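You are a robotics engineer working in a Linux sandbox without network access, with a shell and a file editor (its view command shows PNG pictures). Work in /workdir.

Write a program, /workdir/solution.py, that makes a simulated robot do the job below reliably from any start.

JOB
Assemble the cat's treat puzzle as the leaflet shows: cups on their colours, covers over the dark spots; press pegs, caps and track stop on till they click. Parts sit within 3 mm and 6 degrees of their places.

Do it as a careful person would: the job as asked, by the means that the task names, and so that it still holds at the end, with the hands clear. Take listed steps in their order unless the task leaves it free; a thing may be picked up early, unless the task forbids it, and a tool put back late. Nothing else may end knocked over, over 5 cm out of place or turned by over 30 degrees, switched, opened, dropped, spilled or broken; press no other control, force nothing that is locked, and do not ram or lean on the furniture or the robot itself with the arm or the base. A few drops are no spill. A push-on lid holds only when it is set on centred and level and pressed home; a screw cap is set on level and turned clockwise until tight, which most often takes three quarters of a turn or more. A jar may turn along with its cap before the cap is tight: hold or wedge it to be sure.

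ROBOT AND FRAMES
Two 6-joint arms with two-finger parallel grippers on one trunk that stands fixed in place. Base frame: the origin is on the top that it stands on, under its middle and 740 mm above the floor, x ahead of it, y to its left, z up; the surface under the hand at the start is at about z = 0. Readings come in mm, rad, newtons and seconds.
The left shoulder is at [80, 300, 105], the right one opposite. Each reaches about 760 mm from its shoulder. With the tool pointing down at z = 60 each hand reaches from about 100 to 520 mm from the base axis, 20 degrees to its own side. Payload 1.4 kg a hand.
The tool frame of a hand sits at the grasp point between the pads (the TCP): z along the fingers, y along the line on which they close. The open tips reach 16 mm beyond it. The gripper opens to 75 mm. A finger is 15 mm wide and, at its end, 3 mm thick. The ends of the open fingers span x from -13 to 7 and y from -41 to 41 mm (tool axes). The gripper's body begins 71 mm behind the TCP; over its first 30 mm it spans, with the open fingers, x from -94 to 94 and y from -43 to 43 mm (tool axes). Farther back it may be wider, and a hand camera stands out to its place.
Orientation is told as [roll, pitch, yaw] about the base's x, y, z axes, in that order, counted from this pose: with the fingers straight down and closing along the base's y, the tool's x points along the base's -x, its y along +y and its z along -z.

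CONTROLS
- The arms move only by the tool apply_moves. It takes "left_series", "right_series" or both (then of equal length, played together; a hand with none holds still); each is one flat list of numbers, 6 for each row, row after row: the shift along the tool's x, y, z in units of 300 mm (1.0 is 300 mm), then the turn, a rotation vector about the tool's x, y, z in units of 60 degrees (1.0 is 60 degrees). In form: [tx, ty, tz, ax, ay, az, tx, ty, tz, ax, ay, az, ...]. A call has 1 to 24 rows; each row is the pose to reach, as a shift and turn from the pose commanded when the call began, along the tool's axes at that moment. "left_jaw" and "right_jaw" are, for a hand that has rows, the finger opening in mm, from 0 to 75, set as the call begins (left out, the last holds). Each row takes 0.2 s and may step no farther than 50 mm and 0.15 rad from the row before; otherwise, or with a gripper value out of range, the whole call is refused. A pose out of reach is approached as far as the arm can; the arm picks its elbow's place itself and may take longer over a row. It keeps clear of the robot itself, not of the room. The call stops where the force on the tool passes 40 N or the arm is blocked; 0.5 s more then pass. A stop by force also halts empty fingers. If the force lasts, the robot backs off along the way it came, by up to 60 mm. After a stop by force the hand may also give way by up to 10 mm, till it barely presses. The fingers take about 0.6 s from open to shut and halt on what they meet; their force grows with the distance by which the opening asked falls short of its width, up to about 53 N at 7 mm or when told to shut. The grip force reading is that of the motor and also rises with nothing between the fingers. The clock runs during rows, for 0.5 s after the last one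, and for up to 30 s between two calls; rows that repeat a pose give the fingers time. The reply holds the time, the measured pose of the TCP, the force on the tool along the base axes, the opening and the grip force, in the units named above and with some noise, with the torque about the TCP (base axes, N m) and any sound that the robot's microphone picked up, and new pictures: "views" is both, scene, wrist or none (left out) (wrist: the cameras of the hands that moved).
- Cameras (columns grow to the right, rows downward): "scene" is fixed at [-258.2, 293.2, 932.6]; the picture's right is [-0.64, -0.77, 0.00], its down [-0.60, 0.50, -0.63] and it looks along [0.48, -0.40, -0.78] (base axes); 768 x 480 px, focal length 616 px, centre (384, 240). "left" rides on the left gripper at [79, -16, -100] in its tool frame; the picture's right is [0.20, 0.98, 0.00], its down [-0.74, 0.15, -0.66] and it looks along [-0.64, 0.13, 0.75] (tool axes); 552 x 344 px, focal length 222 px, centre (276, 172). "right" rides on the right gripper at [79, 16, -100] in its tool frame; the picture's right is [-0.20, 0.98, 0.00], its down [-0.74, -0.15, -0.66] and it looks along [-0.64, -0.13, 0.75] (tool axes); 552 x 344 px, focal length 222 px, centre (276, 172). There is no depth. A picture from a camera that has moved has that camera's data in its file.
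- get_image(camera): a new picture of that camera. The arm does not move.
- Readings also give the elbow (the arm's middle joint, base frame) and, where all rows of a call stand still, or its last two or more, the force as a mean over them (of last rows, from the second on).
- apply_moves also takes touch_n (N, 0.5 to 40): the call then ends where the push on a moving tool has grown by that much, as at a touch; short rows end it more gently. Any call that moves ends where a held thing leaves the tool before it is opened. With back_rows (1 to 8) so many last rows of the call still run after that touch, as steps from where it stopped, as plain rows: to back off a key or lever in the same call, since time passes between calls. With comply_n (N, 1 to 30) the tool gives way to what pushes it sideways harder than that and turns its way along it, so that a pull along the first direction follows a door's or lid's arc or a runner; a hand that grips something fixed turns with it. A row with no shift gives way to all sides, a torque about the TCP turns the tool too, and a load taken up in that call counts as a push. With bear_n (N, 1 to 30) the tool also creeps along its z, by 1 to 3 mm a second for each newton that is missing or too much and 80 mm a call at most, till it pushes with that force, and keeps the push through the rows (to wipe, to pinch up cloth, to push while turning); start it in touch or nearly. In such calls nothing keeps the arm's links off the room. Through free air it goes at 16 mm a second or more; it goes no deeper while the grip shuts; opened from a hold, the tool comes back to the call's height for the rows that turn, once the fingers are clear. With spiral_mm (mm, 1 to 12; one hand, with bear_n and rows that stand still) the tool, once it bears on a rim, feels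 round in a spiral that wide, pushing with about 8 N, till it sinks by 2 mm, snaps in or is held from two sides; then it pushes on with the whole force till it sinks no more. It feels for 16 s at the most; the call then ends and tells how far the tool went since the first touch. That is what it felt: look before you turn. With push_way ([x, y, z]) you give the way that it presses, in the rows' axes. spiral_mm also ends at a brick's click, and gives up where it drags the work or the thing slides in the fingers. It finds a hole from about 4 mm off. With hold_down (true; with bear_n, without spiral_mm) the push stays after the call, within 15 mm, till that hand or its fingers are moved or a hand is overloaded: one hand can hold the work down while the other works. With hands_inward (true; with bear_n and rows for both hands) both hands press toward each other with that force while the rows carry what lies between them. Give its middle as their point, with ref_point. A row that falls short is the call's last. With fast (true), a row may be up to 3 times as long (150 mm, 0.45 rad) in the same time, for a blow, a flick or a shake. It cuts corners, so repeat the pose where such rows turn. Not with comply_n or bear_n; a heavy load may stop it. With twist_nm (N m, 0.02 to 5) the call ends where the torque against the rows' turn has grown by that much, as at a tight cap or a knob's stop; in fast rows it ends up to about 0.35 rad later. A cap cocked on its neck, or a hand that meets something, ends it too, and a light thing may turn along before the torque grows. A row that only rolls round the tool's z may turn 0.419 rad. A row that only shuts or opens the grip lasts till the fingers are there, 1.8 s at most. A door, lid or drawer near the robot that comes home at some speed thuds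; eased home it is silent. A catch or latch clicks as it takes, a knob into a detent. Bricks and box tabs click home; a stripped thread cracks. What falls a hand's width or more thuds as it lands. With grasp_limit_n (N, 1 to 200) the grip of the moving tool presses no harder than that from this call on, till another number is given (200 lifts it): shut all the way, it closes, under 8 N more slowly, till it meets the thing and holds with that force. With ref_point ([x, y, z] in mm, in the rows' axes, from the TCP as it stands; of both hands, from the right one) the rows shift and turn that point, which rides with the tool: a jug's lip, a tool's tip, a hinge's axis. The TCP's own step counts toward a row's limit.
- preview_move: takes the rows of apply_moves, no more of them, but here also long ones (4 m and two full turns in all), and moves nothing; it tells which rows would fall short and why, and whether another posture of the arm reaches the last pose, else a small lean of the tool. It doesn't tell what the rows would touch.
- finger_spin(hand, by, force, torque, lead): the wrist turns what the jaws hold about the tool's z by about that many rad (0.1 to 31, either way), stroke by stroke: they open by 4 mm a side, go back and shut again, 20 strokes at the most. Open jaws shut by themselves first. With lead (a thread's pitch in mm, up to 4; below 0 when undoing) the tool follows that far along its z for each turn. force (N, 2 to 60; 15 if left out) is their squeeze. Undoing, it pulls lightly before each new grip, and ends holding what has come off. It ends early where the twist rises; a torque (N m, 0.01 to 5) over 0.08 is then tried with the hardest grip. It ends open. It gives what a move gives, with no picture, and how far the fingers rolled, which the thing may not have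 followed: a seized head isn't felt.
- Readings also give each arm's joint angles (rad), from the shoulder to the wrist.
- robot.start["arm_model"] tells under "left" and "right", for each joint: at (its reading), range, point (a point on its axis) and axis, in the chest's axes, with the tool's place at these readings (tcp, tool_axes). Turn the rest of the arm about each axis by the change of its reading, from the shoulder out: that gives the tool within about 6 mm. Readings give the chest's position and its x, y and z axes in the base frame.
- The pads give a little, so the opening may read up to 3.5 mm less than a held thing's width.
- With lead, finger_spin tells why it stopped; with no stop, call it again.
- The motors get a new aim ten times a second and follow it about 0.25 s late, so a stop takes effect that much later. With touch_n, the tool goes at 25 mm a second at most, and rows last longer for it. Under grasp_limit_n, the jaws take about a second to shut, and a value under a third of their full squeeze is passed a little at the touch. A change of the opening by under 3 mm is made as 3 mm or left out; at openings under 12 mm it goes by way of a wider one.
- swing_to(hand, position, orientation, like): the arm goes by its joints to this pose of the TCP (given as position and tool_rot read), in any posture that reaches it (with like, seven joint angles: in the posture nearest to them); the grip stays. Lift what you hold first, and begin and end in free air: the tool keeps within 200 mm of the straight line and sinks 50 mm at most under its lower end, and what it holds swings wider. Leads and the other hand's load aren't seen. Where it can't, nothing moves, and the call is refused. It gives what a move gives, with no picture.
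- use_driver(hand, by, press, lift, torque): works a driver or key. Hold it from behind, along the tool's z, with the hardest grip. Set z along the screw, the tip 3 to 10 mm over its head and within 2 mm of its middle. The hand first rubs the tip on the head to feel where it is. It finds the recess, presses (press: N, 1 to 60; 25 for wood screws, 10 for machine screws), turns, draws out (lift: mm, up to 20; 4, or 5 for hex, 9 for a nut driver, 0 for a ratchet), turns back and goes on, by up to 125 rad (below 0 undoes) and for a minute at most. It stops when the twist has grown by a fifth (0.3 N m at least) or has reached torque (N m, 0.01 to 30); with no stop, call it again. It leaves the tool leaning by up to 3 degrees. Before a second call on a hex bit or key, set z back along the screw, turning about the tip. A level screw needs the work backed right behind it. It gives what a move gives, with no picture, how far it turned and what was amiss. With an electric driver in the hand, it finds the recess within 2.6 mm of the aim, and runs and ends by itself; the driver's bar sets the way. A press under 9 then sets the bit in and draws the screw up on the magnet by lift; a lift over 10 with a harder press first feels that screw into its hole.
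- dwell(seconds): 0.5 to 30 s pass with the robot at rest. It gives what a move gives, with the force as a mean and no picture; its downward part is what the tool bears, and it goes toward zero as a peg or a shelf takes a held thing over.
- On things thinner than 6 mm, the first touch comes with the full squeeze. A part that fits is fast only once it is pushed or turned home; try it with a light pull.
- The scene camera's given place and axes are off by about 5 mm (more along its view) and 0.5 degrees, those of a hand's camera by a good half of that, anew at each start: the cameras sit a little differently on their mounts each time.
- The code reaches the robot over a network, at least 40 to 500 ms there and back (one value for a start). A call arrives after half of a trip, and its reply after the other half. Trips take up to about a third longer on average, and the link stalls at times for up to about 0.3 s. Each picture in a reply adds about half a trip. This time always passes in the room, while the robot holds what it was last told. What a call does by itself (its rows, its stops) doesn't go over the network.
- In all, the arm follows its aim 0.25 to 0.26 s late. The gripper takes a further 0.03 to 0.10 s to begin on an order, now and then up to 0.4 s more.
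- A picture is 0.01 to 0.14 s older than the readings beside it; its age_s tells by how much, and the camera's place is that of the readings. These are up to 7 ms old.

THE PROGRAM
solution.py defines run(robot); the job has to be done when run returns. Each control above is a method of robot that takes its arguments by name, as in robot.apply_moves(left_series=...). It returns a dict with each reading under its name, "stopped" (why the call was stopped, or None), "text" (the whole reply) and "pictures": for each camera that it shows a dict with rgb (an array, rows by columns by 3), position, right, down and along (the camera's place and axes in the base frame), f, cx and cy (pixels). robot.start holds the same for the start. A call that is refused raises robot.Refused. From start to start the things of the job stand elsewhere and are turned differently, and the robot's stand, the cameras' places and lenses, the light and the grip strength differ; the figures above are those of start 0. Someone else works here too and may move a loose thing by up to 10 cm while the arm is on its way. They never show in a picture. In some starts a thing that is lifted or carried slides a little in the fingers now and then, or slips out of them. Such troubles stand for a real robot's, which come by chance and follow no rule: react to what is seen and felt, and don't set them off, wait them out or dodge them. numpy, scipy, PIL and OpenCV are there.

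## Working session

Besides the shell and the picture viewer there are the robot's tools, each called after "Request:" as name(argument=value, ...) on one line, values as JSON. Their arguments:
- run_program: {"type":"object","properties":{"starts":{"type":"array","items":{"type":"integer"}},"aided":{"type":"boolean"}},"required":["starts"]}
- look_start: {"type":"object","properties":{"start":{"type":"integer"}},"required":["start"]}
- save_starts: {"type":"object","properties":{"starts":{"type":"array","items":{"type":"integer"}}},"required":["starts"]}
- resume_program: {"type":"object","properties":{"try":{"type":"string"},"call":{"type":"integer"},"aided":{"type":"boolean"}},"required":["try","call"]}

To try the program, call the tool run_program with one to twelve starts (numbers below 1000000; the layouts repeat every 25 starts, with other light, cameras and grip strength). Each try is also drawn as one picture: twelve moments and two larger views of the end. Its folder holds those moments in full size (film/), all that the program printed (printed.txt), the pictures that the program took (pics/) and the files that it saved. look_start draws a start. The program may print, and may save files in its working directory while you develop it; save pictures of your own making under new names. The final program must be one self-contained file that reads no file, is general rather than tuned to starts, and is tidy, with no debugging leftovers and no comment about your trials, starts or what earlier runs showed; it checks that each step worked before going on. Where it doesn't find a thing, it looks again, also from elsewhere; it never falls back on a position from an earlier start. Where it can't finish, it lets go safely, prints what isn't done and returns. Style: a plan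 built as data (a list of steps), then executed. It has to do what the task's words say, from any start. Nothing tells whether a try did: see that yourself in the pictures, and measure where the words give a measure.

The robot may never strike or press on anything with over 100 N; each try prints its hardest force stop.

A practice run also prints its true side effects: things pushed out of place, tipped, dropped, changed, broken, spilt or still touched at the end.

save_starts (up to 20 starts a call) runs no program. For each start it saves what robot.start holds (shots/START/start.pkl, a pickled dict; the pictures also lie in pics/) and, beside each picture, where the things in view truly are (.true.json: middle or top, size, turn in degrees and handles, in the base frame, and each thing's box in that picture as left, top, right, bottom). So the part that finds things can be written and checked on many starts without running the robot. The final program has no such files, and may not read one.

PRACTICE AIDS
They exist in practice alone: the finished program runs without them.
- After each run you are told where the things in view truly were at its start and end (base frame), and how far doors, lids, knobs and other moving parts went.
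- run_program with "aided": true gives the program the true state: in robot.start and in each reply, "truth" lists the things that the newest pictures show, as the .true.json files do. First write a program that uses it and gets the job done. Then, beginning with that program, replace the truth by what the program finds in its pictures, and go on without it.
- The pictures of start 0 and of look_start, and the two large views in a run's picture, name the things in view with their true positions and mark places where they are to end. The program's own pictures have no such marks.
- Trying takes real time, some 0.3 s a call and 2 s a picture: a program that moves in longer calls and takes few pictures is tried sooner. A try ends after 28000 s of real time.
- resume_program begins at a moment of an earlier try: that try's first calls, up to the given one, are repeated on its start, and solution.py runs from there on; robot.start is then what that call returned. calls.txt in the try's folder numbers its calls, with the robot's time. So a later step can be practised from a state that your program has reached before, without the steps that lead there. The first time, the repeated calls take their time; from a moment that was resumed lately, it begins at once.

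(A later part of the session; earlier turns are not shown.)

```bash
cd /workdir; cat src/plan.py src/room.py
```

```text
from room import *

# ---------------------------------------------------------------- choosing holds, and stops on the table in between
PAD = np.array([-1.0, 0.0, 11.5])  # the point between the fingertips that goes on a part's grip point
FINGER_SIDE = np.array([(6, 0, 16), (-7, 0, 16), (-26, 0, -8), (5, 0, -8)])  # a finger's end as seen along the line of closing
YAWS = deg(np.arange(0, 360, 15))
LEANS = (-53, -45, -30, -15, 0, 15, 30, 37, 45)
BETWEEN = (np.arange(24)[:, None] - np.arange(24)) % 24
REGRASP = 14.0
RAKE = 44.0  # how far the fingertips push a part that they can't take
UPWARD = np.array([0.0, 0.0, 1.0])
UP, SIDE, OVER = range(3)


def fingertips(opening):
    """The corners of the open fingertips in the tool's frame."""
    return block((6.2, -7.3), (-opening / 2 - 1.5, opening / 2 + 1.5), (16,))


def hold_of(part, yaw, lean):
    """The tool's pose in the part's frame. From above, a peg is held low down, where it is hardly tapered."""
    axes = tool_axes(yaw, lean)
    return pose(part.grip - (0, 0, 6 * (part.kind == "peg" and abs(lean) < deg(40))) - axes @ PAD, axes)


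def course_of(start, goal):
    """Poses along the straight way from one pose to another."""
    way = (start - goal)[:3, 3]
    return np.array([start] + [shifted(goal, share * way) for share in np.linspace(1, 0, int(np.linalg.norm(way) / 25) + 2)[1:]])


def board_costs(room, hand, part, course):
    """The cost of holds along a course of tool poses in the board's frame; at a price, a hold may serve for its beginning only."""
    costs = np.maximum.accumulate([room.posture_costs(Hull(hand, part.width + 9), room.gauge.board() @ tools) for tools in course])
    leans, along = np.arccos(np.clip(-course[0][:, 2, 2], -1, 1)), course[0][:, 0, 0]
    costs = np.maximum(costs[:2].max(0), np.minimum(costs, 24).mean(0)) + (leans / 0.13) ** 2
    return costs + (part.kind == "cover") * (2 * along ** 2 + 3 * ramp(along, 0, 1))


def rest_of(t):
    return UP if t[2, 2] > 0.7 else OVER if t[2, 2] < -0.7 else SIDE


def turned_to(t, direction):
    """A round part's pose, turned about its axis till its y axis lies nearest to that direction."""
    x, y, _ = t[:3, :3].T @ direction
    return t @ pose(rotation=rot(2, np.arctan2(-x, y)))


class Transfer:
    """The cheapest way for a part from where it lies to its poses on the board, over free spots where it is taken anew.

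    A mode is a way of resting (the part's tilt) together with a lean of the tool."""

    def __init__(self, world, part, goals, without=(), far_from=()):
        self.world, self.part, self.goals = world, part, goals
        self.room = Room(world, [part, *without], caution=1 + min(part.failures, 5))
        self.hulls = {hand: Hull(hand, part.width + 14) for hand in HANDS}
        self.tilts = {UP: (0,), SIDE: (0, 90, -90), OVER: (0, 90, -90, 180)}[max(rest_of(part.t), SIDE * (part.failures > 0)) * part.round]
        self.modes = [(tilt, lean) for tilt in self.tilts for lean in LEANS]
        tilts, leans = np.array(self.modes).T
        self.rests = np.abs(tilts) // 90
        misfit = np.abs(wrap(deg((leans - tilts)[:, None] - (leans - tilts))))
        links = np.where(misfit < deg(9), misfit * 25, np.inf)
        self.turnable = np.where((self.rests[:, None] != SIDE) | (np.arange(24) == 0), 0, np.inf)
        self.spots = self.free_spots(far_from)
        costs = self.costs_at(self.spots)
        last = np.full((2, len(self.modes), 24), np.inf)
        for n, hand in enumerate(HANDS):
            for m, lean in enumerate(LEANS):
                if abs(lean) <= 30:
                    last[n, m] = self.goal_costs(hand, hold_of(part, YAWS, deg(lean)))
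        last = last.reshape(2, len(self.modes), part.symmetry, -1).min(2)
        self.holding = last = np.tile(last, part.symmetry)
        for _ in range(3):
            picks = (costs[..., None] + (self.holding + self.turnable)[:, None][..., BETWEEN]).min((0, 3))
            self.lying = REGRASP + np.stack([picks[:, self.rests == rest].min(1, initial=np.inf) for rest in range(3)], 1)
            if part.round:
                self.lying[:, ::2] = self.lying[:, ::2].min(-1, keepdims=True)
            puts = (costs[..., None] + self.lying[:, self.rests][..., BETWEEN]).min((1, 3)) + self.turnable
            self.holding = np.minimum(last, (links[..., None] + puts[:, None]).min(2))

    def free_spots(self, far_from):
        """Up to 28 places on the table, roomy ones first, spread over both arms' reach."""
        grid = np.stack(np.meshgrid(np.arange(120, 560, 20.0), self.world.gauge.x[-2] + np.arange(-540, 541, 20.0)), -1).reshape(-1, 2)
        free = cv2.distanceTransform((self.room.maps[0] == 0).astype(np.uint8), cv2.DIST_L2, 5) * Room.CELL
        space = free[tuple(np.round((grid - Room.LOW) / Room.CELL).astype(int).T)]
        reach = np.min([np.linalg.norm(grid - base, axis=1) for base in ARM_BASE.values()], 0)
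        worth = np.minimum(space, 110) - 0.1 * np.abs(reach - 290)
        spots = []
        for k in np.argsort(-worth):
            apart = all(np.linalg.norm(grid[k] - s) > 65 for s in spots) and all(np.linalg.norm(grid[k] - p[:2]) > 250 for p in far_from)
            if space[k] > np.linalg.norm((self.part.points - self.part.grip)[:, :2], axis=1).max() + 24 and apart and len(spots) < 28:
                spots.append(grid[k])
        return np.array(spots)

    def tools_at(self, places, turn=0.0, level=0.0):
        """Tool poses for each place, mode and yaw."""
        return np.stack([self.part.resting(places[:, None], turn + YAWS + np.pi * (tilt < 0), deg(tilt), level) @ hold_of(self.part, 0, deg(lean - tilt))
                         for tilt, lean in self.modes], 1)

    def costs_at(self, places, turn=0.0, level=0.0):
        tools = self.tools_at(places, turn, level)
        costs = np.array([self.room.posture_costs(self.hulls[hand], tools.reshape(-1, 4, 4)) for hand in HANDS])
        return costs.reshape(2, *tools.shape[:3]) + (np.array(self.modes)[:, 1:] / 30) ** 2

    def goal_costs(self, hand, holds, turn=np.eye(4)):
        return board_costs(self.room, hand, self.part, [goal @ turn @ holds for goal in self.goals])

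    def picks(self):
        """The ways to take the part: cost, hand, tool pose, the width between the fingers and their opening beforehand."""
        part, rest = self.part, rest_of(self.part.t)
        turn = np.arctan2(*part.t[1::-1, 2 if rest == SIDE else 0])
        place = carry(part.t, part.grip)[None]
        level = max(place[0, 2] - carry(part.resting(place[0], 0, deg(90 * rest)), part.grip)[2], carry(part.t, part.points)[:, 2].min())
        after = self.holding + self.turnable
        after = after.min(-1, keepdims=True) if part.round and rest != SIDE else after
        costs = self.costs_at(place, turn, level)[:, 0] + after + np.where(self.rests == rest, 0, np.inf)[:, None]
        tools = self.tools_at(place, turn, level)[0]
        options = [(costs[n, m, k], HANDS[n], tools[m, k], part.width, part.width + 14) for n, m, k in np.argwhere(np.isfinite(costs))]
        later = self.lying[:, rest * part.round].min() + 1.5 * REGRASP
        if part.failures > 2 or all(option[0] > later for option in options):
            options += self.awkward_picks(turn, later)
        return options

    def awkward_grips(self):
        """Where else the fingers can close on the part: the point, the yaws, the width, the spare opening and a cost."""
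        part, rest = self.part, rest_of(self.part.t)
        grips = [(part.grip, YAWS if part.round or rest == UP else deg([0, 180]), part.width, spare, 0) for spare in (9, 14)]
        if rest == OVER and not part.round:
            grips = [(part.grip * (1, 1, 0) + (0, 0, 5), deg([0, 180]), np.ptp(part.points[:, 1]), 12, 0)]
        if rest == SIDE and part.round:
            grips = [((0, 0, along * part.length), deg([skew, -skew, 180 + skew, 180 - skew]), part.width, spare + 0.35 * skew, (skew / 15) ** 2 + 20 * abs(along - 0.5))
                     for along in (0.2, 0.35, 0.5, 0.65, 0.8) for skew in (0, 12, 24, 36, 45) for spare in (9, 14)]
            grips += [((0, 0, part.length / 2), deg([90 + skew, 90 - skew, skew - 90, -skew - 90]), part.length + 2, 9 + 0.3 * min(skew, 20), REGRASP / 2 + (skew / 12) ** 2)
                      for skew in (0, 10, 20, 30, 40)]
        return grips

    def awkward_picks(self, turn, later):
        """Holds that serve only to bring the part to a better place or to turn it up. In a well, the hand keeps toward its middle."""
        part, board = self.part, self.world.gauge.board()
        level = carry(part.t, part.points)[:, 2].min()
        well = min((carry(board, (*place, 0)) for place in WELLS.values()), key=lambda place: np.linalg.norm(place - part.middle()))
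        in_well = np.linalg.norm(well - part.middle()) < 20 and level < BOARD_TOP - 5
        for point, yaws, width, spare, cost in self.awkward_grips():
            for inward in (0, 2.5, 5)[:3 if in_well else 1]:
                yaw, lean, roll = block(yaws, np.arange(-52, 46, 8), (-21, -14, -7, 0, 7, 14, 21)).T
                axes = tool_axes(turn + yaw, deg(lean)) @ rot(0, deg(roll))
                aside = inward * unit((well - carry(part.t, point)) * (1, 1, 0))
                tools = pose(carry(part.t, point) + aside - axes @ PAD, axes)
                lift = np.maximum(level + 0.3 - carry(tools, fingertips(width + spare))[..., 2].min(1), 0)
                tools = above(tools, lift[:, None])
                fits = (lift < 3) & (np.abs(axes[:, :, 1] @ aside) < spare / 2 - 1.5)
                costs = later + cost + inward + (lean / 30) ** 2 + (roll / 8) ** 2 + max(14 - spare, 0) / 3
                if not part.round:
                    past_knob = part.grip[2] - 10.5 - carry(inv(part.t) @ tools, FINGER_SIDE)[..., 2].min(1)
                    costs += 15 * (1 + axes[:, :, 2] @ part.t[:3, 2]) + (width <= part.width) * (past_knob > 0) * (20 + 4 * past_knob)
                for hand in HANDS:
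                    total = costs[fits] + self.room.posture_costs(Hull(hand, width + spare), tools[fits])
                    yield from [(total[k], hand, tools[fits][k], width, width + spare) for k in np.argsort(total)[:4] if np.isfinite(total[k])]

    def rakes(self):
        """Ways to push the part toward the middle of an arm's reach with the shut fingertips: cost, hand, first and last tool pose.

        They come down behind it or, where there is no room for that, behind the ridge of a low part."""
        points, middle = carry(self.part.t, self.part.points), self.part.middle()
        yaw, lean, roll = deg(block(np.arange(0, 360, 30), np.arange(-50, 41, 15), np.arange(-36, 37, 12))).T
        axes = tool_axes(yaw, lean) @ rot(0, roll)
        tools = pose(middle - axes @ PAD, axes)
        tips, level, top = carry(tools, fingertips(0)), points[:, 2].min(), points[:, 2].max()
        starts = [(Room(self.world), level + 3, 4)] + [(self.room, top - 2, 1)] * int(top - level < 24)
        for way in rot(2, YAWS[::2])[:, :, 0]:
            reach = min(np.linalg.norm((middle + RAKE * way)[:2] - base) for base in ARM_BASE.values())
            for room, height, gap in starts * int(np.abs(self.room.height(points + RAKE * way, 1) - level).max() < 2):
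                ahead = (points[points[:, 2] > height - 1] @ way).min() - gap - (tips @ way).max(1)
                first = shifted(tools, ahead[:, None] * way + (height - tips[..., 2].min(1))[:, None] * UPWARD)
                last = shifted(first, RAKE * way + (level + 3 - height) * UPWARD)
                for hand in HANDS:
                    costs = room.posture_costs(Hull(hand, 0), first) + self.room.posture_costs(Hull(hand, 0), last)
                    costs += abs(reach - 290) / 2 + 6 * (lean ** 2 + roll ** 2) + (height - level) / 2
                    yield from [(costs[k], hand, first[k], last[k]) for k in np.argsort(costs)[:2] if np.isfinite(costs[k])]

    def puts(self, hand, held):
        """Where to bring a part with the pose `held` in the tool's frame: cost, whether it is the goal, turn or pose."""
        part, hold = self.part, inv(held)
        turns = pose(rotation=rot(2, np.arange(part.symmetry) * 2 * np.pi / part.symmetry))
        options = [(cost, True, turn) for cost, turn in zip(self.goal_costs(hand, hold, turns), turns)]
        ways = [(part.resting(self.spots[:, None], YAWS + np.pi * (tilt < 0), deg(tilt + off)), self.lying[:, abs(tilt) // 90].ravel() + abs(off) / 2)
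                for tilt in self.tilts for off in ((0, -4, 4, -8, 8) if part.round else (0,))]
        for lean in (0,) if part.round else (0, -50, -35, 30, 42):
            hanging = tool_axes(YAWS, deg(lean)) @ held[:3, :3]
            lowest = (np.r_[part.points, carry(hold, block((-8, 7), (0,), (19,)))] @ hanging[0, 2]).min()
            places = np.c_[self.spots, np.full(len(self.spots), -lowest)][:, None] - hanging @ part.grip * (1, 1, 0)
            ways.append((pose(places, hanging), 6 * REGRASP + 40 * (1 - hanging[0, 2, 2]) * (not part.round)))
        for poses, later in ways:
            poses = poses.reshape(-1, 4, 4)
            tools = poses @ hold
            costs = self.room.posture_costs(self.hulls[hand], tools) + later
            costs += np.linalg.norm(tools[:, :2, 3] - self.world.arms[hand].tool[:2, 3], axis=1) / 250
            options += [(costs[k], False, poses[k]) for k in np.argsort(costs)[:6]]
        return [o for o in options if np.isfinite(o[0])]
from spot import *
from scipy.ndimage import minimum_filter1d, uniform_filter1d

# ---------------------------------------------------------------- keeping clear of things
RISE = 40.0  # from how high the hand comes down on its work
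SPREAD = np.array([2.0, 8.0, 22.0, 42.0, 60.0])  # how far the height map is widened for each size of ball


def above(tools, by):
    """Tool poses drawn back upward, square to the line on which the fingers close."""
    across = tools[..., :3, 1]
    return shifted(tools, by * unit((0, 0, 1) - across * across[..., 2:]))


def strides(turns):
    """The lengths of joint moves, in steps small enough to check a way by."""
    return (np.abs(turns) * (1, 1, 1, 0.6, 0.5, 0.3)).max(-1) / 0.025


def from_segment(points, a, b):
    along = b - a
    share = np.clip(((points - a) * along).sum(-1) / ((along * along).sum(-1) + 1e-9), 0, 1)
    return np.linalg.norm(points - a - share[..., None] * along, axis=-1)


class Hull:
    """A hand and what it holds as balls in the tool's frame: x, y, z and radius.

    The `fine` ones fit closely and have a size class too; by the `coarse` ones the robot keeps clear of itself."""

    def __init__(self, hand, opening, held=()):
        side, half = -1 if hand == "left" else 1, opening / 2
        corners = [p[k] for p in held for k in np.unique((p @ np.r_[np.eye(3), block(*[(-1, 1)] * 3), -np.eye(3)].T).argmax(0))]
        fine = [(*corner, 0, 1) for corner in corners]
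        for z, near, far, outer in [(16, 4.5, -4.5, 2.7), (10, 5.4, -9.7, 3.7), (4, 5.6, -14.7, 4.8), (-8, 4.7, -25.8, 7.2),
                                    (-19, 4.8, -37, 11.4), (-31, 4.9, -50, 16), (-46, 4.5, -70, 23), (-61, 3.9, -92, 26)]:
            for x in np.linspace(near, far, 2 + int((near - far) / 17)):
                fine += [(x, y * (half + outer), z, 0 if z > 0 else 2 - 0.14 * (z + 8), 0 if z > 0 else 1) for y in (-1, 1)]
        fine += [(x, y, -82, 23, 2) for x in (-78, -44, -12) for y in (-36, 0, 36)]
        fine += [(84, 19 * side, -111, 21, 2), (40, 10 * side, -112, 12, 2), (-44, 0, -128, 34, 3), (-44, 0, -166, 38, 3)]
        rods = [((-6, -40, -76), (-6, 40, -76), 11), ((-43, 0, -90), (-47, 0, -170), 36), ((2, 0, -106), (93, 21 * side, -108), 16)]
        for a, b, radius in [((4, 2, 7), (-39, 10, -21), 9), ((1, 7, -27), (-38, 10, -41), 15), ((2, 19, -58), (-87, 21, -64), 14)]:
            rods += [(*(np.add((a, b), (0, half, 0)) * (1, y, 1)), radius) for y in (-1, 1)]
        coarse = [(*point, radius) for a, b, radius in rods for point in np.linspace(a, b, 5)] + [(*corner, 0) for corner in corners]
        self.hand, self.fine, self.coarse, self.laden = hand, np.array(fine), np.array(coarse), len(held) > 0

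    def own_gap(self, q):
        """The gap to the arm's own foot, shoulder and upper arm at the joint angles q (n, 6)."""
        turret = pose((*ARM_BASE[self.hand], 0), rot(2, q[:, 0]))
        upper = turret @ pose((20, 0, 105), rot(1, q[:, 1]))
        tool, gaps = forward(self.hand, q), []
        for frame, a, b, radius in [(pose((*ARM_BASE[self.hand], 0)), (1, -70, 43), (1, 70, 43), 34),
                                    (turret, (-12, 0, 81), (3, 0, 104), 53), (upper, (-10, 0, 0), (-50, 0, 260), 48)]:
            points = carry(inv(frame) @ tool, self.coarse[:, :3])
            gaps.append((from_segment(points, np.array(a), np.array(b)) - self.coarse[:, 3]).min(1) - radius)
        return np.min(gaps, 0)


class Room:
    """A height map of the table with all that stands on it, but for the parts left out. With more caution, narrow gaps cost more."""

    CELL, LOW, SIZE = 2.0, np.array([-300.0, -1100.0]), (560, 1100)

    def __init__(self, world, without=(), floor=0, caution=1):
        self.gauge, self.caution = world.gauge, caution
        board = world.gauge.board()
        bodies = [carry(board, s.points) for s in BOARD] + world.leaflet_bodies()
        bodies += [lathe([(55, 0), (55, 20)]), lathe([(40, 0), (40, 100)])] + [lathe([(25, 0), (25, 44)], place[:2]) for place in world.blocked]
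        for hand, (x, y) in ARM_BASE.items():
            bodies += [carry(self.gauge.footing(hand), block((x - 37, x + 37), (y - half, y + half), (0, top))) for half, top in ((101, 14), (45, 56))]
        for part in world.parts:
            if part not in without and not part.lost:
                bodies += [carry(board @ part.t if part.mounted else part.t, s.points) for s in part.shapes]
        heights = np.full(self.SIZE, 255, np.uint8)
        self.paint(heights, block((-260, 745), (min(board[1, 3] - 740, -420), max(board[1, 3] + 740, 420)), (floor,)))
        for points in sorted(bodies, key=lambda p: p[:, 2].max()):
            if points[:, 2].max() > floor:
                self.paint(heights, points)
        for well in WELLS.values():
            hole = np.zeros_like(heights)
            self.paint(hole, carry(board, lathe([(24, 0)], well)))
            heights[(hole > 0) & (heights == BOARD_TOP)] = WELL_FLOOR
        discs = [cv2.getStructuringElement(cv2.MORPH_ELLIPSE, (int(2 * r / self.CELL) + 1,) * 2) for r in SPREAD]
        self.maps = np.array([cv2.dilate(heights, disc) for disc in discs]).astype(np.int16)
        self.maps[self.maps == 255] = 2000

    def paint(self, heights, points):
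        corners = cv2.convexHull(np.round((points[:, :2] - self.LOW)[:, ::-1] / self.CELL).astype(np.int32))
        cv2.fillConvexPoly(heights, corners, int(np.clip(np.round(points[:, 2].max()), 0, 255)))

    def height(self, points, size):
        cells = np.clip(np.round((points[..., :2] - self.LOW) / self.CELL).astype(int), 0, np.array(self.SIZE) - 1)
        return self.maps[size, cells[..., 0], cells[..., 1]]

    def clearance(self, hull, q):
        """For postures q (n, 6): the height above things straight below, the same for things nearby, and the gap to the robot."""
        hand, balls = hull.hand, hull.fine
        shoulder, elbow, knuckle, tool = self.gauge.frames(hand, q)
        base = carry(self.gauge.footing(hand), (*ARM_BASE[hand], 105))
        wrist = tool[:, :3, 3] - tool[:, :3, :3] @ TCP_FROM_WRIST
        inward = np.cross(np.cross((0, 0, 1), unit(shoulder - base)), unit(wrist - knuckle))
        links = np.stack([wrist - 58 * inward, knuckle, 0.7 * knuckle + 0.3 * elbow, 0.35 * knuckle + 0.65 * elbow, elbow], 1)
        points = np.concatenate([carry(tool, balls[:, :3]), links], 1).astype(np.float32)
        radii, sizes = np.r_[balls[:, 3], [40] * 5], np.r_[balls[:, 4], [3] * 5].astype(int)
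        bottoms = points[..., 2] - radii
        near = self.height(points, sizes + 1)
        *joints, other = self.gauge.frames(HANDS[1 - HANDS.index(hand)], PARKED)
        joints.append(other[:3, 3])
        rods = [(np.array([28.0, 0, 0]), np.array([-112.0, 0, 400]), 28)] + [(a, b, 75) for a, b in zip(joints, joints[1:])]
        gap = np.full(len(q), 60.0)
        for a, b, radius in rods:
            close = from_segment(points[:, -7:], a, b).min(1) < radius + 260
            gap[close] = np.minimum(gap[close], (from_segment(points[close], a, b) - radii).min(1) - radius)
        close = from_segment(tool[:, :3, 3], shoulder, elbow) < 270
        load = gravity(hand, q[close])
        commanded = q[close] - self.gauge.error(hand, load, 0) + droop_under(load)
        gap[close] = np.min([gap[close], hull.own_gap(commanded), hull.own_gap(q[close]) + 7], 0)
        return (bottoms - self.height(points, sizes)).min(1), np.where((near > 3) | (sizes > 0), bottoms - near, 99).min(1), gap

    def posture_costs(self, hull, tools):
        """The cost of working at each tool pose and coming down onto it from above; infinite where that can't be done."""
        low, high = self.gauge.joints(hull.hand, tools), self.gauge.joints(hull.hand, above(tools, RISE))
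        margin = np.minimum(self.gauge.margin(hull.hand, low), self.gauge.margin(hull.hand, high))
        costs = np.full(len(tools), np.inf)
        can = np.flatnonzero((margin > 0.035) & (np.abs(high - low).max(-1, initial=0, where=margin[:, None] > 0) < 0.7))
        below, nearby, gap = self.clearance(hull, low[can])
        can, nearby, gap = [values[(below > -0.5) & (gap > 2.5)] for values in (can, nearby, gap)]
        for q, doubtful in ((high, 45), ((low + high) / 2, 12)):
            close = gap < doubtful
            gap[close] = np.minimum(gap[close], self.clearance(hull, q[can[close]])[2])
        cost = 3 * ramp(margin[can], 0.18, 0.035) + 3 * ramp(nearby, 6, -10) + self.caution * (7 * ramp(gap, 24, 5) + 6 * ramp(gap, 7, 2.5))
        costs[can] = np.where(gap > 2.5, cost, np.inf)
        return costs

    def way_cost(self, hull, path):
        """The cost of a joint path, infinite if it is not clear, and how much lower (mm) each of its postures could be."""
        below, nearby, gap = self.clearance(hull, path)
        lowest = (self.gauge.tool(hull.hand, path)[:, 2] @ np.c_[hull.fine[:, :3], np.ones(len(hull.fine))].T - hull.fine[:, 3]).min(1)
        costs = 8 * ramp(nearby, 16, -5) + 12 * ramp(below, 16, 0) + 4 * ramp(gap, 25, 5) + 2 * ramp(lowest, 62, 45) + 5 * hull.laden * ramp(lowest, 65, 200)
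        steps = strides(np.diff(path, axis=0))
        clear = below.min() > min(1, below[0] - 1) and gap.min() > min(4, gap[0] - 1, max(gap[-1] - 1, 0)) and steps.max() < 3
        return (1 + costs[1:]) @ (steps + 0.1) if clear else np.inf, np.minimum(np.minimum(below, nearby) - 17, lowest - 60)

    def route(self, hull, start, goal, detour=0):
        """A clear joint path from start to goal, short but for a detour, and low if a part is carried; None if there is none."""
        hand = hull.hand

        def raised(q, by):
            up = joints_for(hand, shifted(forward(hand, q), np.multiply.outer(by, (0, 0, 1))))
            return np.where(np.isfinite(up).all(-1, keepdims=True), self.gauge.in_range(hand, up, 0.04), q - np.multiply.outer(by, np.eye(6)[1] / 600))

        ways = [[raised(start, a), raised(goal, b)] for a, b in ((0, 0), (25, 25), (50, 10), (10, 50), (55, 55), (90, 90), (140, 140), (200, 200))]
        for lean, elbow in ((0.1, 1.4), (-0.2, 1.3), (0.5, 0.9)):
            high = [np.array([q[0], lean, elbow, 1.3, 0, q[5]]) for q in (start, goal)]
            ways += [[raised(start, by), *vias, raised(goal, by)] for by in (10, 70) for vias in (high, [np.mean(high, 0)])]
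        best = (np.inf, None)
        for way in ways[3 * detour % len(ways):]:
            stops = [start, *way, goal]
            path = np.concatenate([[start]] + [np.linspace(a, b, 2 + int(strides(b - a)))[1:] for a, b in zip(stops, stops[1:])])
            if strides(np.diff(path, axis=0)).sum() < best[0]:
                cost, spare = self.way_cost(hull, path)
                options = [best, (cost, path)]
                if hull.laden and not detour:
                    ends = 7.0 * np.minimum(np.arange(len(path)), np.arange(len(path))[::-1])
                    spare = uniform_filter1d(minimum_filter1d(np.maximum(spare, -90), 7), 7)
                    low = np.r_[[start], raised(path, -np.clip(spare, -ends, ends))[1:-1], [goal]]
                    options.append((self.way_cost(hull, low)[0], low))
                best = min(options, key=lambda option: option[0])
        return best[1]
```

```bash
cd /workdir; cat src/survey.py src/handle.py
```

```text
from handle import *

# ---------------------------------------------------------------- looking round
LANDMARKS = np.array([(*place, 0) for place in [*WELLS.values(), *POSTS, STOP_HOLE, PINS[0], (-170, TRACK), (-83, TRACK), (145, -70)]])
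SURE = 0.38  # a match of the board's colours above this is no chance likeness


class Survey:
    """Views of the table from the hands' cameras, and how often each patch of it has been seen."""

    def __init__(self, hands):
        self.hands, self.world, self.gauge = hands, hands.world, hands.gauge
        self.views = []
        self.random = np.random.default_rng(0)

    def lay_out(self):
        """The patches of the table where a loose part may lie."""
        cells = block(np.arange(0, 700, 30.0), self.gauge.x[-2] + np.arange(-630, 631, 30.0), (10,))
        self.cells = cells[Room(self.world).height(cells, 0) < 45]
        self.seen = np.zeros(len(self.cells))

    def in_sight(self, hand, cameras, points):
        """From 0 to 1 for each camera pose and point: how well the point shows there."""
        lens = Picture(self.world.robot.start["pictures"][hand])
        mask = self.world.gripper_mask(lens, hand, 75)
        seen_at = carry(inv(cameras), points)
        pixels, far = lens.project(seen_at), np.linalg.norm(seen_at, axis=-1)
        steep = (cameras[:, None, 2, 3] - points[:, 2]) / far
        return lens.inside(pixels, 14) * (lens.at(mask, pixels) == 0) * (seen_at[..., 2] > 0) * ramp(far, 560, 380) * ramp(steep, 0.35, 0.65)

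    def stands(self, hand, room):
        """Postures from which a hand's camera looks down on the table."""
        q = self.random.uniform((-2.0, -0.7, 0.7, -0.4, -0.7, -1.95), (2.0, 1.2, 2.6, 1.43, 0.7, 1.95), (16000, 6))
        tools, mount = self.gauge.tool(hand, q), self.gauge.mount(hand)
        q = q[(tools[:, 2, 3] > 95) & (tools[:, 2, 3] < 280) & (tools[:, 2, :3] @ mount[:3, 2] < -0.55) & (tools[:, 2, 2] < -0.6)]
        below, nearby, gap = room.clearance(Hull(hand, 75), q)
        q = q[(below > 15) & (nearby > 5) & (gap > 35)]
        return q, self.gauge.tool(hand, q) @ mount

    def view(self, q, room, reach=0):
        hands = self.hands
        hands.travel(q, room, jaw=75)
        picture = hands.look()
        fit = self.world.sight_board(picture, reach)
        self.views.append(picture)
        self.seen += self.in_sight(hands.arm.hand, picture.stance.camera()[None], self.cells)[0]
        return picture, fit

    def calibrate(self, hand, room):
        """Look at the board from postures that differ as much as they can."""
        self.hands.use(hand, room)
        q, cameras = self.stands(hand, room)
        shows = self.in_sight(hand, cameras, carry(self.gauge.board(), LANDMARKS)).mean(1)
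        covers = self.in_sight(hand, cameras, self.cells)
        novelty, good = np.full(len(q), 1.0), 0
        for _ in range(12):
            worth = ramp(shows / shows.max(), 0.15, 0.75) * novelty * (1 + covers @ 0.3 ** self.seen / 150) if good > 1 else shows * np.minimum(novelty, 0.6)
            k = worth.argmax()
            novelty = np.minimum(novelty if good else 9, np.linalg.norm((q - q[k]) * (1, 1.5, 1, 1, 1, 0.5), axis=1))
            picture, fit = self.view(q[k], room, np.inf if good < 1 else 0 if fit.trusted else 15)
            dbg(hand, "cal", fit.agree, fit.seen)  #D
            good += fit.trusted
            if good <= 2:
                self.world.sight_fingers(self.hands.arm, picture)
            if good == 6:
                return
        raise Trouble("the board was not seen well enough")

    def sweep(self, hand, room, wanted, least):
        """Take the view that shows most of the wanted patches, if it shows enough of them."""
        q, cameras = self.stands(hand, room)
        worth = self.in_sight(hand, cameras, self.cells) @ wanted
        if worth.max() < least:
            return None
        self.hands.use(hand, room)
        return self.view(q[worth.argmax()], room)[0]

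    def find_board(self, sure):
        """A first fix from the pictures at the start; while no match is that sure, the hands look round for the board."""
        self.gauge.set_board(300, 0, 0)
        self.world.leaflet = [pose((505, side, 0)) for side in (-400, 0, 400)]
        self.lay_out()
        room, wanted = Room(self.world, floor=55), (np.abs(self.cells - (300, 0, 0))[:, :2] < (190, 470)).all(1)
        best = max(locate_board(picture, picture.place) for picture in map(Picture, self.world.robot.start["pictures"].values()))
        for hand in np.repeat(HANDS, 3):
            if best[0] < sure and (picture := self.sweep(str(hand), room, wanted * 0.3 ** self.seen, 5)):
                best, sure = max(best, locate_board(picture, picture.stance.camera())), max(sure, 0.5)
        dbg("board found", "%.2f" % best[0], best[1:], len(self.views))  #D
        self.gauge.set_board(*best[1:])
        self.world.leaflet = [pose((505, self.gauge.x[-2] + side, 0)) for side in (-130, 130)]
        self.lay_out()

    def find_board_again(self):
        """Get the arm out of the way, and see in the scene camera whether the board has been moved."""
        self.hands.travel(PARKED, Room(self.world, floor=70), look=False)
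        scene = Picture(self.world.robot.get_image(camera="scene")["pictures"]["scene"])
        score, *place = match_board(scene, scene.place, self.gauge.x[-1] + deg(np.arange(-45, 46, 3)))
        dbg("board again", score, place)  #D
        if score > SURE and np.linalg.norm((place - self.gauge.x[-3:]) * (1, 1, 180)) > 25:
            self.gauge.set_board(*place)

    def find_leaflet(self, room):
        sheet = carry(pose((545, self.gauge.x[-2], 0), rot(1, deg(28))), block((0,), (-180, -60, 60, 180), (30, 110, 190)))

        def shows(picture):
            seen_at = carry(inv(picture.stance.camera()), sheet)
            pixels = picture.project(seen_at)
            return (picture.inside(pixels) & (picture.at(picture.hidden, pixels) == 0) & (seen_at[:, 2] > 50)).sum()

        q, cameras = self.stands(self.hands.arm.hand, room)
        seen_at = carry(inv(cameras), sheet)
        self.view(q[(self.views[-1].inside(self.views[-1].project(seen_at), 10) & (seen_at[..., 1] < 0)).sum(1).argmax()], room)
        self.hands.travel(PARKED, room, look=False)
        scene = Picture(self.world.robot.get_image(camera="scene")["pictures"]["scene"])
        views = [(p, p.stance.camera()) for p in sorted(self.views, key=shows)[-3:]] + [(scene, scene.place)]
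        leaflet, match = match_leaflet(views, self.gauge.x[-2])
        dbg("leaflet", leaflet[:2, 3], match)  #D
        if match > 0.35:
            self.world.leaflet = [leaflet]

    def take_stock(self, counts, sure):
        """Calibrate both arms on the board, look over the whole table and list the parts, `counts` of each colour."""
        self.views.clear()
        self.find_board(sure)
        room = Room(self.world, floor=55)
        hands = sorted(HANDS, key=lambda hand: -abs(ARM_BASE[hand][1] - self.gauge.x[-2]))
        for hand in hands:
            self.calibrate(hand, room)
            for _ in range(5):
                if self.sweep(hand, room, ramp(self.seen, 1.4, 0.3), 14) is None:
                    break
        self.find_leaflet(room)
        sightings = [part for picture in self.views for part in spot(self.world, picture, counts)]
        for colour, count in counts.items():
            self.world.parts += [p for p in tally(sightings, colour, self.world.parts)[:count] if p.worth > 0.3 or p.kind == "cup"]
        dbg_stock(self)  #D
        self.views.clear()

    def search(self, colour, near, refuted):
        """Look for a part that is not where it should be: round that place first, then everywhere."""
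        world, room, bare = self.world, Room(self.world, floor=55), Room(self.world)
        self.lay_out()
        pictures, sightings = [self.hands.look()], []
        others = [p for p in world.loose() if not p.lost]

        def trust(part):
            middle = part.middle()
            doubts = sum(np.linalg.norm(middle - place) < 14 for place in refuted) + 2 * (bare.height(middle, 0) > middle[2] + 4)
            return min(part.worth, 2) * 0.25 ** doubts * (0.6 + 0.4 * ramp(np.linalg.norm((middle - near)[:2]), 450, 250))

        for radius, enough, sure in ((220, 0.8, 0.7), (220, 1.8, 0.35), (2000, 0.8, 0.55), (2000, 1.8, 0.3)):
            for hand in sorted(HANDS, key=lambda hand: hand != self.hands.arm.hand):
                for _ in range(6):
                    sightings += [p for picture in pictures for p in spot(world, picture, [colour], fallen=True)]
                    found = sorted(tally(sightings, colour, others), key=trust, reverse=True)
                    dbg("search", colour, [(p.middle().round(), round(p.worth, 2), round(trust(p), 2)) for p in found[:3]])  #D
                    if found and trust(found[0]) > sure:
                        return found[0]
                    wanted = (self.seen < enough) * (np.linalg.norm((self.cells - near)[:, :2], axis=1) < radius)
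                    picture = self.sweep(hand, room, wanted, 5)
                    pictures = [picture] if picture else []
                    self.views.clear()
                    if not pictures:
                        break
        return found[0] if found and trust(found[0]) > 0.05 else None
from plan import *

# ---------------------------------------------------------------- taking, carrying and setting down
class Trouble(Exception):
    """Something did not go as planned; the step is begun anew from what is seen then."""


class Shifted(Trouble):
    """The part has moved in the fingers, and its new pose there is known."""


class BoardLost(Trouble):
    """The hand's camera does not find the board where it was."""


class Hands:
    """Moves of the two arms, one at a time, and the part that is in hand.

    Its pose in the tool's frame is `taken` as it was picked up, `sits` after its last slip, `held` as the newest picture has it."""

    def __init__(self, world):
        self.world, self.gauge = world, world.gauge
        self.arm, self.detour = world.arms[HANDS[0]], 0
        self.part = self.taken = self.sits = self.held = self.width = None

    def held_bodies(self):
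        return [carry(self.held, s.points) for s in self.part.shapes] if self.part else []

    def look(self):
        return self.world.picture(self.arm, self.held_bodies())

    def use(self, hand, room):
        """Go on with this hand, and park the other."""
        other = self.world.arms[HANDS[1 - HANDS.index(hand)]]
        if self.arm is other or np.abs(other.q - PARKED).max() > 0.2:
            self.arm = other
            self.travel(PARKED, room, look=False)
            self.world.arms[hand].synced = False
        self.arm = self.world.arms[hand]

    def travel(self, goal, room, jaw=None, look=True):
        """Go to these joint angles by a clear way."""
        arm = self.arm
        if not arm.synced:
            arm.sync()
        path = room.route(Hull(arm.hand, jaw or arm.opening, self.held_bodies()), arm.q, goal, self.detour)
        if path is None:
            self.detour = 0
            raise Trouble("no clear way")
        arm.follow(path, rest=int(look), look=look, jaw=jaw)
        self.check_hold()
        self.detour = (self.detour + 1) * arm.halted
        if arm.halted:
            raise Trouble("the arm was stopped on its way")

    def go(self, tool, room, jaw=None):
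        goal = self.gauge.joints(self.arm.hand, tool)
        if self.gauge.margin(self.arm.hand, goal) < 0.005:
            raise Trouble("out of reach")
        self.travel(goal, room, jaw)

    def look_from(self, hand, tool, room, jaw, rise=RISE):
        """Bring a hand above a tool pose, higher where it would not be clear, and give its picture."""
        tools = np.array([above(tool, rise + extra) for extra in range(0, 41, 8)])
        q = self.gauge.joints(hand, tools)
        clear = self.gauge.margin(hand, q) > 0.005
        clear[clear] = room.clearance(Hull(hand, jaw), q[clear])[0] > 1
        self.use(hand, room)
        self.go(tools[clear.argmax()], room, jaw)
        return self.look()

    def slide(self, tool, speed=14, look=False, **options):
        """Go straight to a tool pose, as far as the joints allow."""
        path = self.arm.line(tool)
        path = path[:np.r_[self.gauge.margin(self.arm.hand, path) > 0, False].argmin()]
        if len(path):
            self.arm.follow(path, speed, rest=int(look), look=look, **options)
        self.check_hold()

    def let_go(self):
        if not self.part.mounted:
            self.part.t = self.arm.tool @ self.held
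        self.part = None

    def check_hold(self):
        if self.part and self.arm.opening < self.width / 2:
            self.part.lost = not self.part.mounted
            self.let_go()
            raise Trouble("the part slipped out")

    def touch_down(self, tool, point):
        """Come down past a tool pose till something stops the hand; gives the height above that pose, or None."""
        for depth in (4.5, 9, 14):
            self.arm.nudge(shifted(tool, -depth * UPWARD), point, rows=4, free=False)
            height = -self.arm.miss(tool, point)[2]
            if height > 2.3 - depth:
                return height
        return None

    def feel_table(self, tool):
        """Set the open fingertips on the table at this tool pose, to learn its true height."""
        arm = self.arm
        tips = fingertips(arm.opening)
        level = shifted(tool, -carry(tool, tips)[:, 2].min() * UPWARD)
        self.slide(above(level, 4))
        felt = self.touch_down(level, PAD)
        stance, tip = arm.stance(), pose(tips[carry(arm.tool, tips)[:, 2].argmin()])
        height = (arm.tool @ tip)[2, 3]
        dbg("table at %.1f" % height)  #D
        if felt is None or height > 5:
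            raise Trouble("the table is not where it should be")
        self.gauge.learn_place(lambda x: stance.tool(x) @ tip, UPWARD[None], -0.2, 0.4)

    def grasp(self, part, t, hold, width):
        """Come down on a part at the pose t and shut the fingers. `hold` is the tool's pose on it."""
        arm, tool, opening = self.arm, t @ hold, self.arm.jaw
        part.views.clear()
        self.slide(tool, 10)
        if arm.halted or arm.settle(tool, PAD, within=1.5, tries=2) > 3 and arm.settle(tool, PAD, within=3, tries=2) > 4:
            dbg("miss", arm.miss(tool, PAD))  #D
            raise Trouble("the hand did not get down to the part")
        squeeze = min(part.squeeze, 25) if rest_of(t) == SIDE else part.squeeze
        arm.stay(3 if squeeze > 60 else 7, jaw=0, grasp_limit_n=squeeze)
        for _ in range(3):
            if arm.reply[arm.hand + "_grip_force"] < 0.7 * min(squeeze, 40):
                arm.stay(3)
        held, self.width = inv(arm.tool) @ t, arm.opening
        dbg("grasp", (inv(tool) @ arm.tool)[:3, 3], "opening", arm.opening, arm.reply[arm.hand + "_grip_force"])  #D
        if not width - 6 < arm.opening < width + 3:
            part.misses += arm.opening < width / 2
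            arm.stay(3, jaw=opening, grasp_limit_n=200)
            raise Trouble("the fingers did not close on the part")
        endwise = width > part.width
        pinch = carry(held, (*part.grip[:2], part.length / 2 if endwise else carry(inv(held), PAD)[2]))
        kept = (1, 0, 1) if not endwise else (0, 1, 0) if abs(held[1, 2]) > 0.96 else (1, 1, 1)
        squared = Rotation.align_vectors([held[:3, 2] * kept], [held[:3, 2]])[0].as_matrix()
        held = pose(pinch * (1, 0, 1), squared) @ pose(-pinch) @ held
        held = turned_to(held, (0, 1, 0)) if part.round and not endwise else held
        self.part, self.taken, self.sits, self.held, part.misses = part, held, held, held, 0

    def pick_up(self, part, hold, width, picture):
        """Grasp and lift a part that the picture shows; for a low one, the table's height is felt first."""
        if part.middle()[2] < 14 and part.round:
            self.feel_table(part.t @ hold)
            part.t = self.world.sight_part(picture, part.shapes, part.t, in_own_axes(part.t, (3, 3, 0.1), (0.003, 0.003, 0.05))).pose
        self.grasp(part, part.t, hold, width)
        self.slide(above(part.t @ hold, RISE), look=True)
        self.sight_held(self.look(), slack=1.0)
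        self.taken = self.sits = self.held

    def sight_held(self, picture, edges=None, slack=0.5, search=True):
        """Refine the pose of the part in hand, and search for it if it is not there; True if it has moved in the fingers."""
        part, eye = self.part, inv(self.gauge.mount(self.arm.hand))
        edges, about_knob = edges or part.edges, np.r_[np.cross(part.grip, UPWARD), UPWARD]

        def fit_near(held, slide, swing, spin=0.0, start=None):
            spread = in_own_axes(held, (slide, 0.3, slide), (0.008, swing, 0.02), PAD) + spin ** 2 * np.outer(about_knob, about_knob)
            return fit_outline(picture, edges, eye @ held, spread, (3, 2, 2), start, picture.blind)

        sat, before = self.sits, self.held
        near = fit_near(sat, slack, 0.01)
        if search and sat is not self.taken and (first := fit_near(self.taken, slack, 0.01)).share > near.share - 0.05:
            near, self.sits = first, self.taken
        turns = [(swing, 0) for swing in (0, -8, 8, -17, 17, -28, 28, -40, 40, -55, 55)]
        turns += [(0, spin) for spin in (-7, 7, -18, 18, -30, 30, -42, 42, -55, 55) if not part.round]
        fit = near
        for swing, spin in deg(turns * search):
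            margin = 0.2 if (swing or spin) and fit is near else 0.1
            if fit.share + margin < 1:
                held = pose(PAD, rot(1, swing)) @ pose(-PAD) @ self.sits @ pose(part.grip, rot(2, spin)) @ pose(-part.grip)
                start = slide_onto_edges(picture, edges, eye @ held, 12, picture.blind)
                other = fit_near(held, 4, 0.08 if swing else 0.01, 0.1 * bool(spin), start)
                if other.share > max(0.72, fit.share + margin) and other.agree > max(18 if swing or spin else 11, fit.agree + 2):
                    fit = other
        dbg_held(self, picture, edges, near, fit)  #D
        self.held = inv(eye) @ fit.t
        if fit is not near:
            self.sits = self.held
        return self.sits is not sat and np.linalg.norm(carry(self.held, part.points) - carry(before, part.points), axis=1).max() > 3

    def release(self, clear=13):
        """Let go of the part where it is, and rise."""
        arm = self.arm
        self.let_go()
        arm.stay(2, jaw=self.width + clear + 2, grasp_limit_n=200)
        for _ in range(3):
            if arm.opening < arm.jaw - 2:
                arm.stay(2)
        self.slide(above(arm.tool, RISE), look=True)

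    def set_down(self, t, room):
        """Put the part in hand on the table at the pose t."""
        part = self.part
        self.go(above(t @ inv(self.held), RISE * 0.7), room)
        if self.sight_held(self.look()):
            raise Shifted("the part has shifted in the fingers")
        tool = t @ inv(self.held)
        self.slide(shifted(tool, 3 * UPWARD), 10)
        height = self.touch_down(tool, PAD)
        dbg("down at", height)  #D
        if height is not None and height > 9:
            self.world.blocked.append(carry(t, part.grip))
            raise Trouble("the place is not free")
        self.release()
        rest = rest_of(part.t) * part.round
        tilt = rest * 90 + 4 * (rest == SIDE and part.kind == "peg")
        part.t = part.resting(carry(part.t, part.grip), np.arctan2(*part.t[1::-1, 2 if rest == SIDE else 0]) + np.pi * (rest == OVER), deg(tilt))
```

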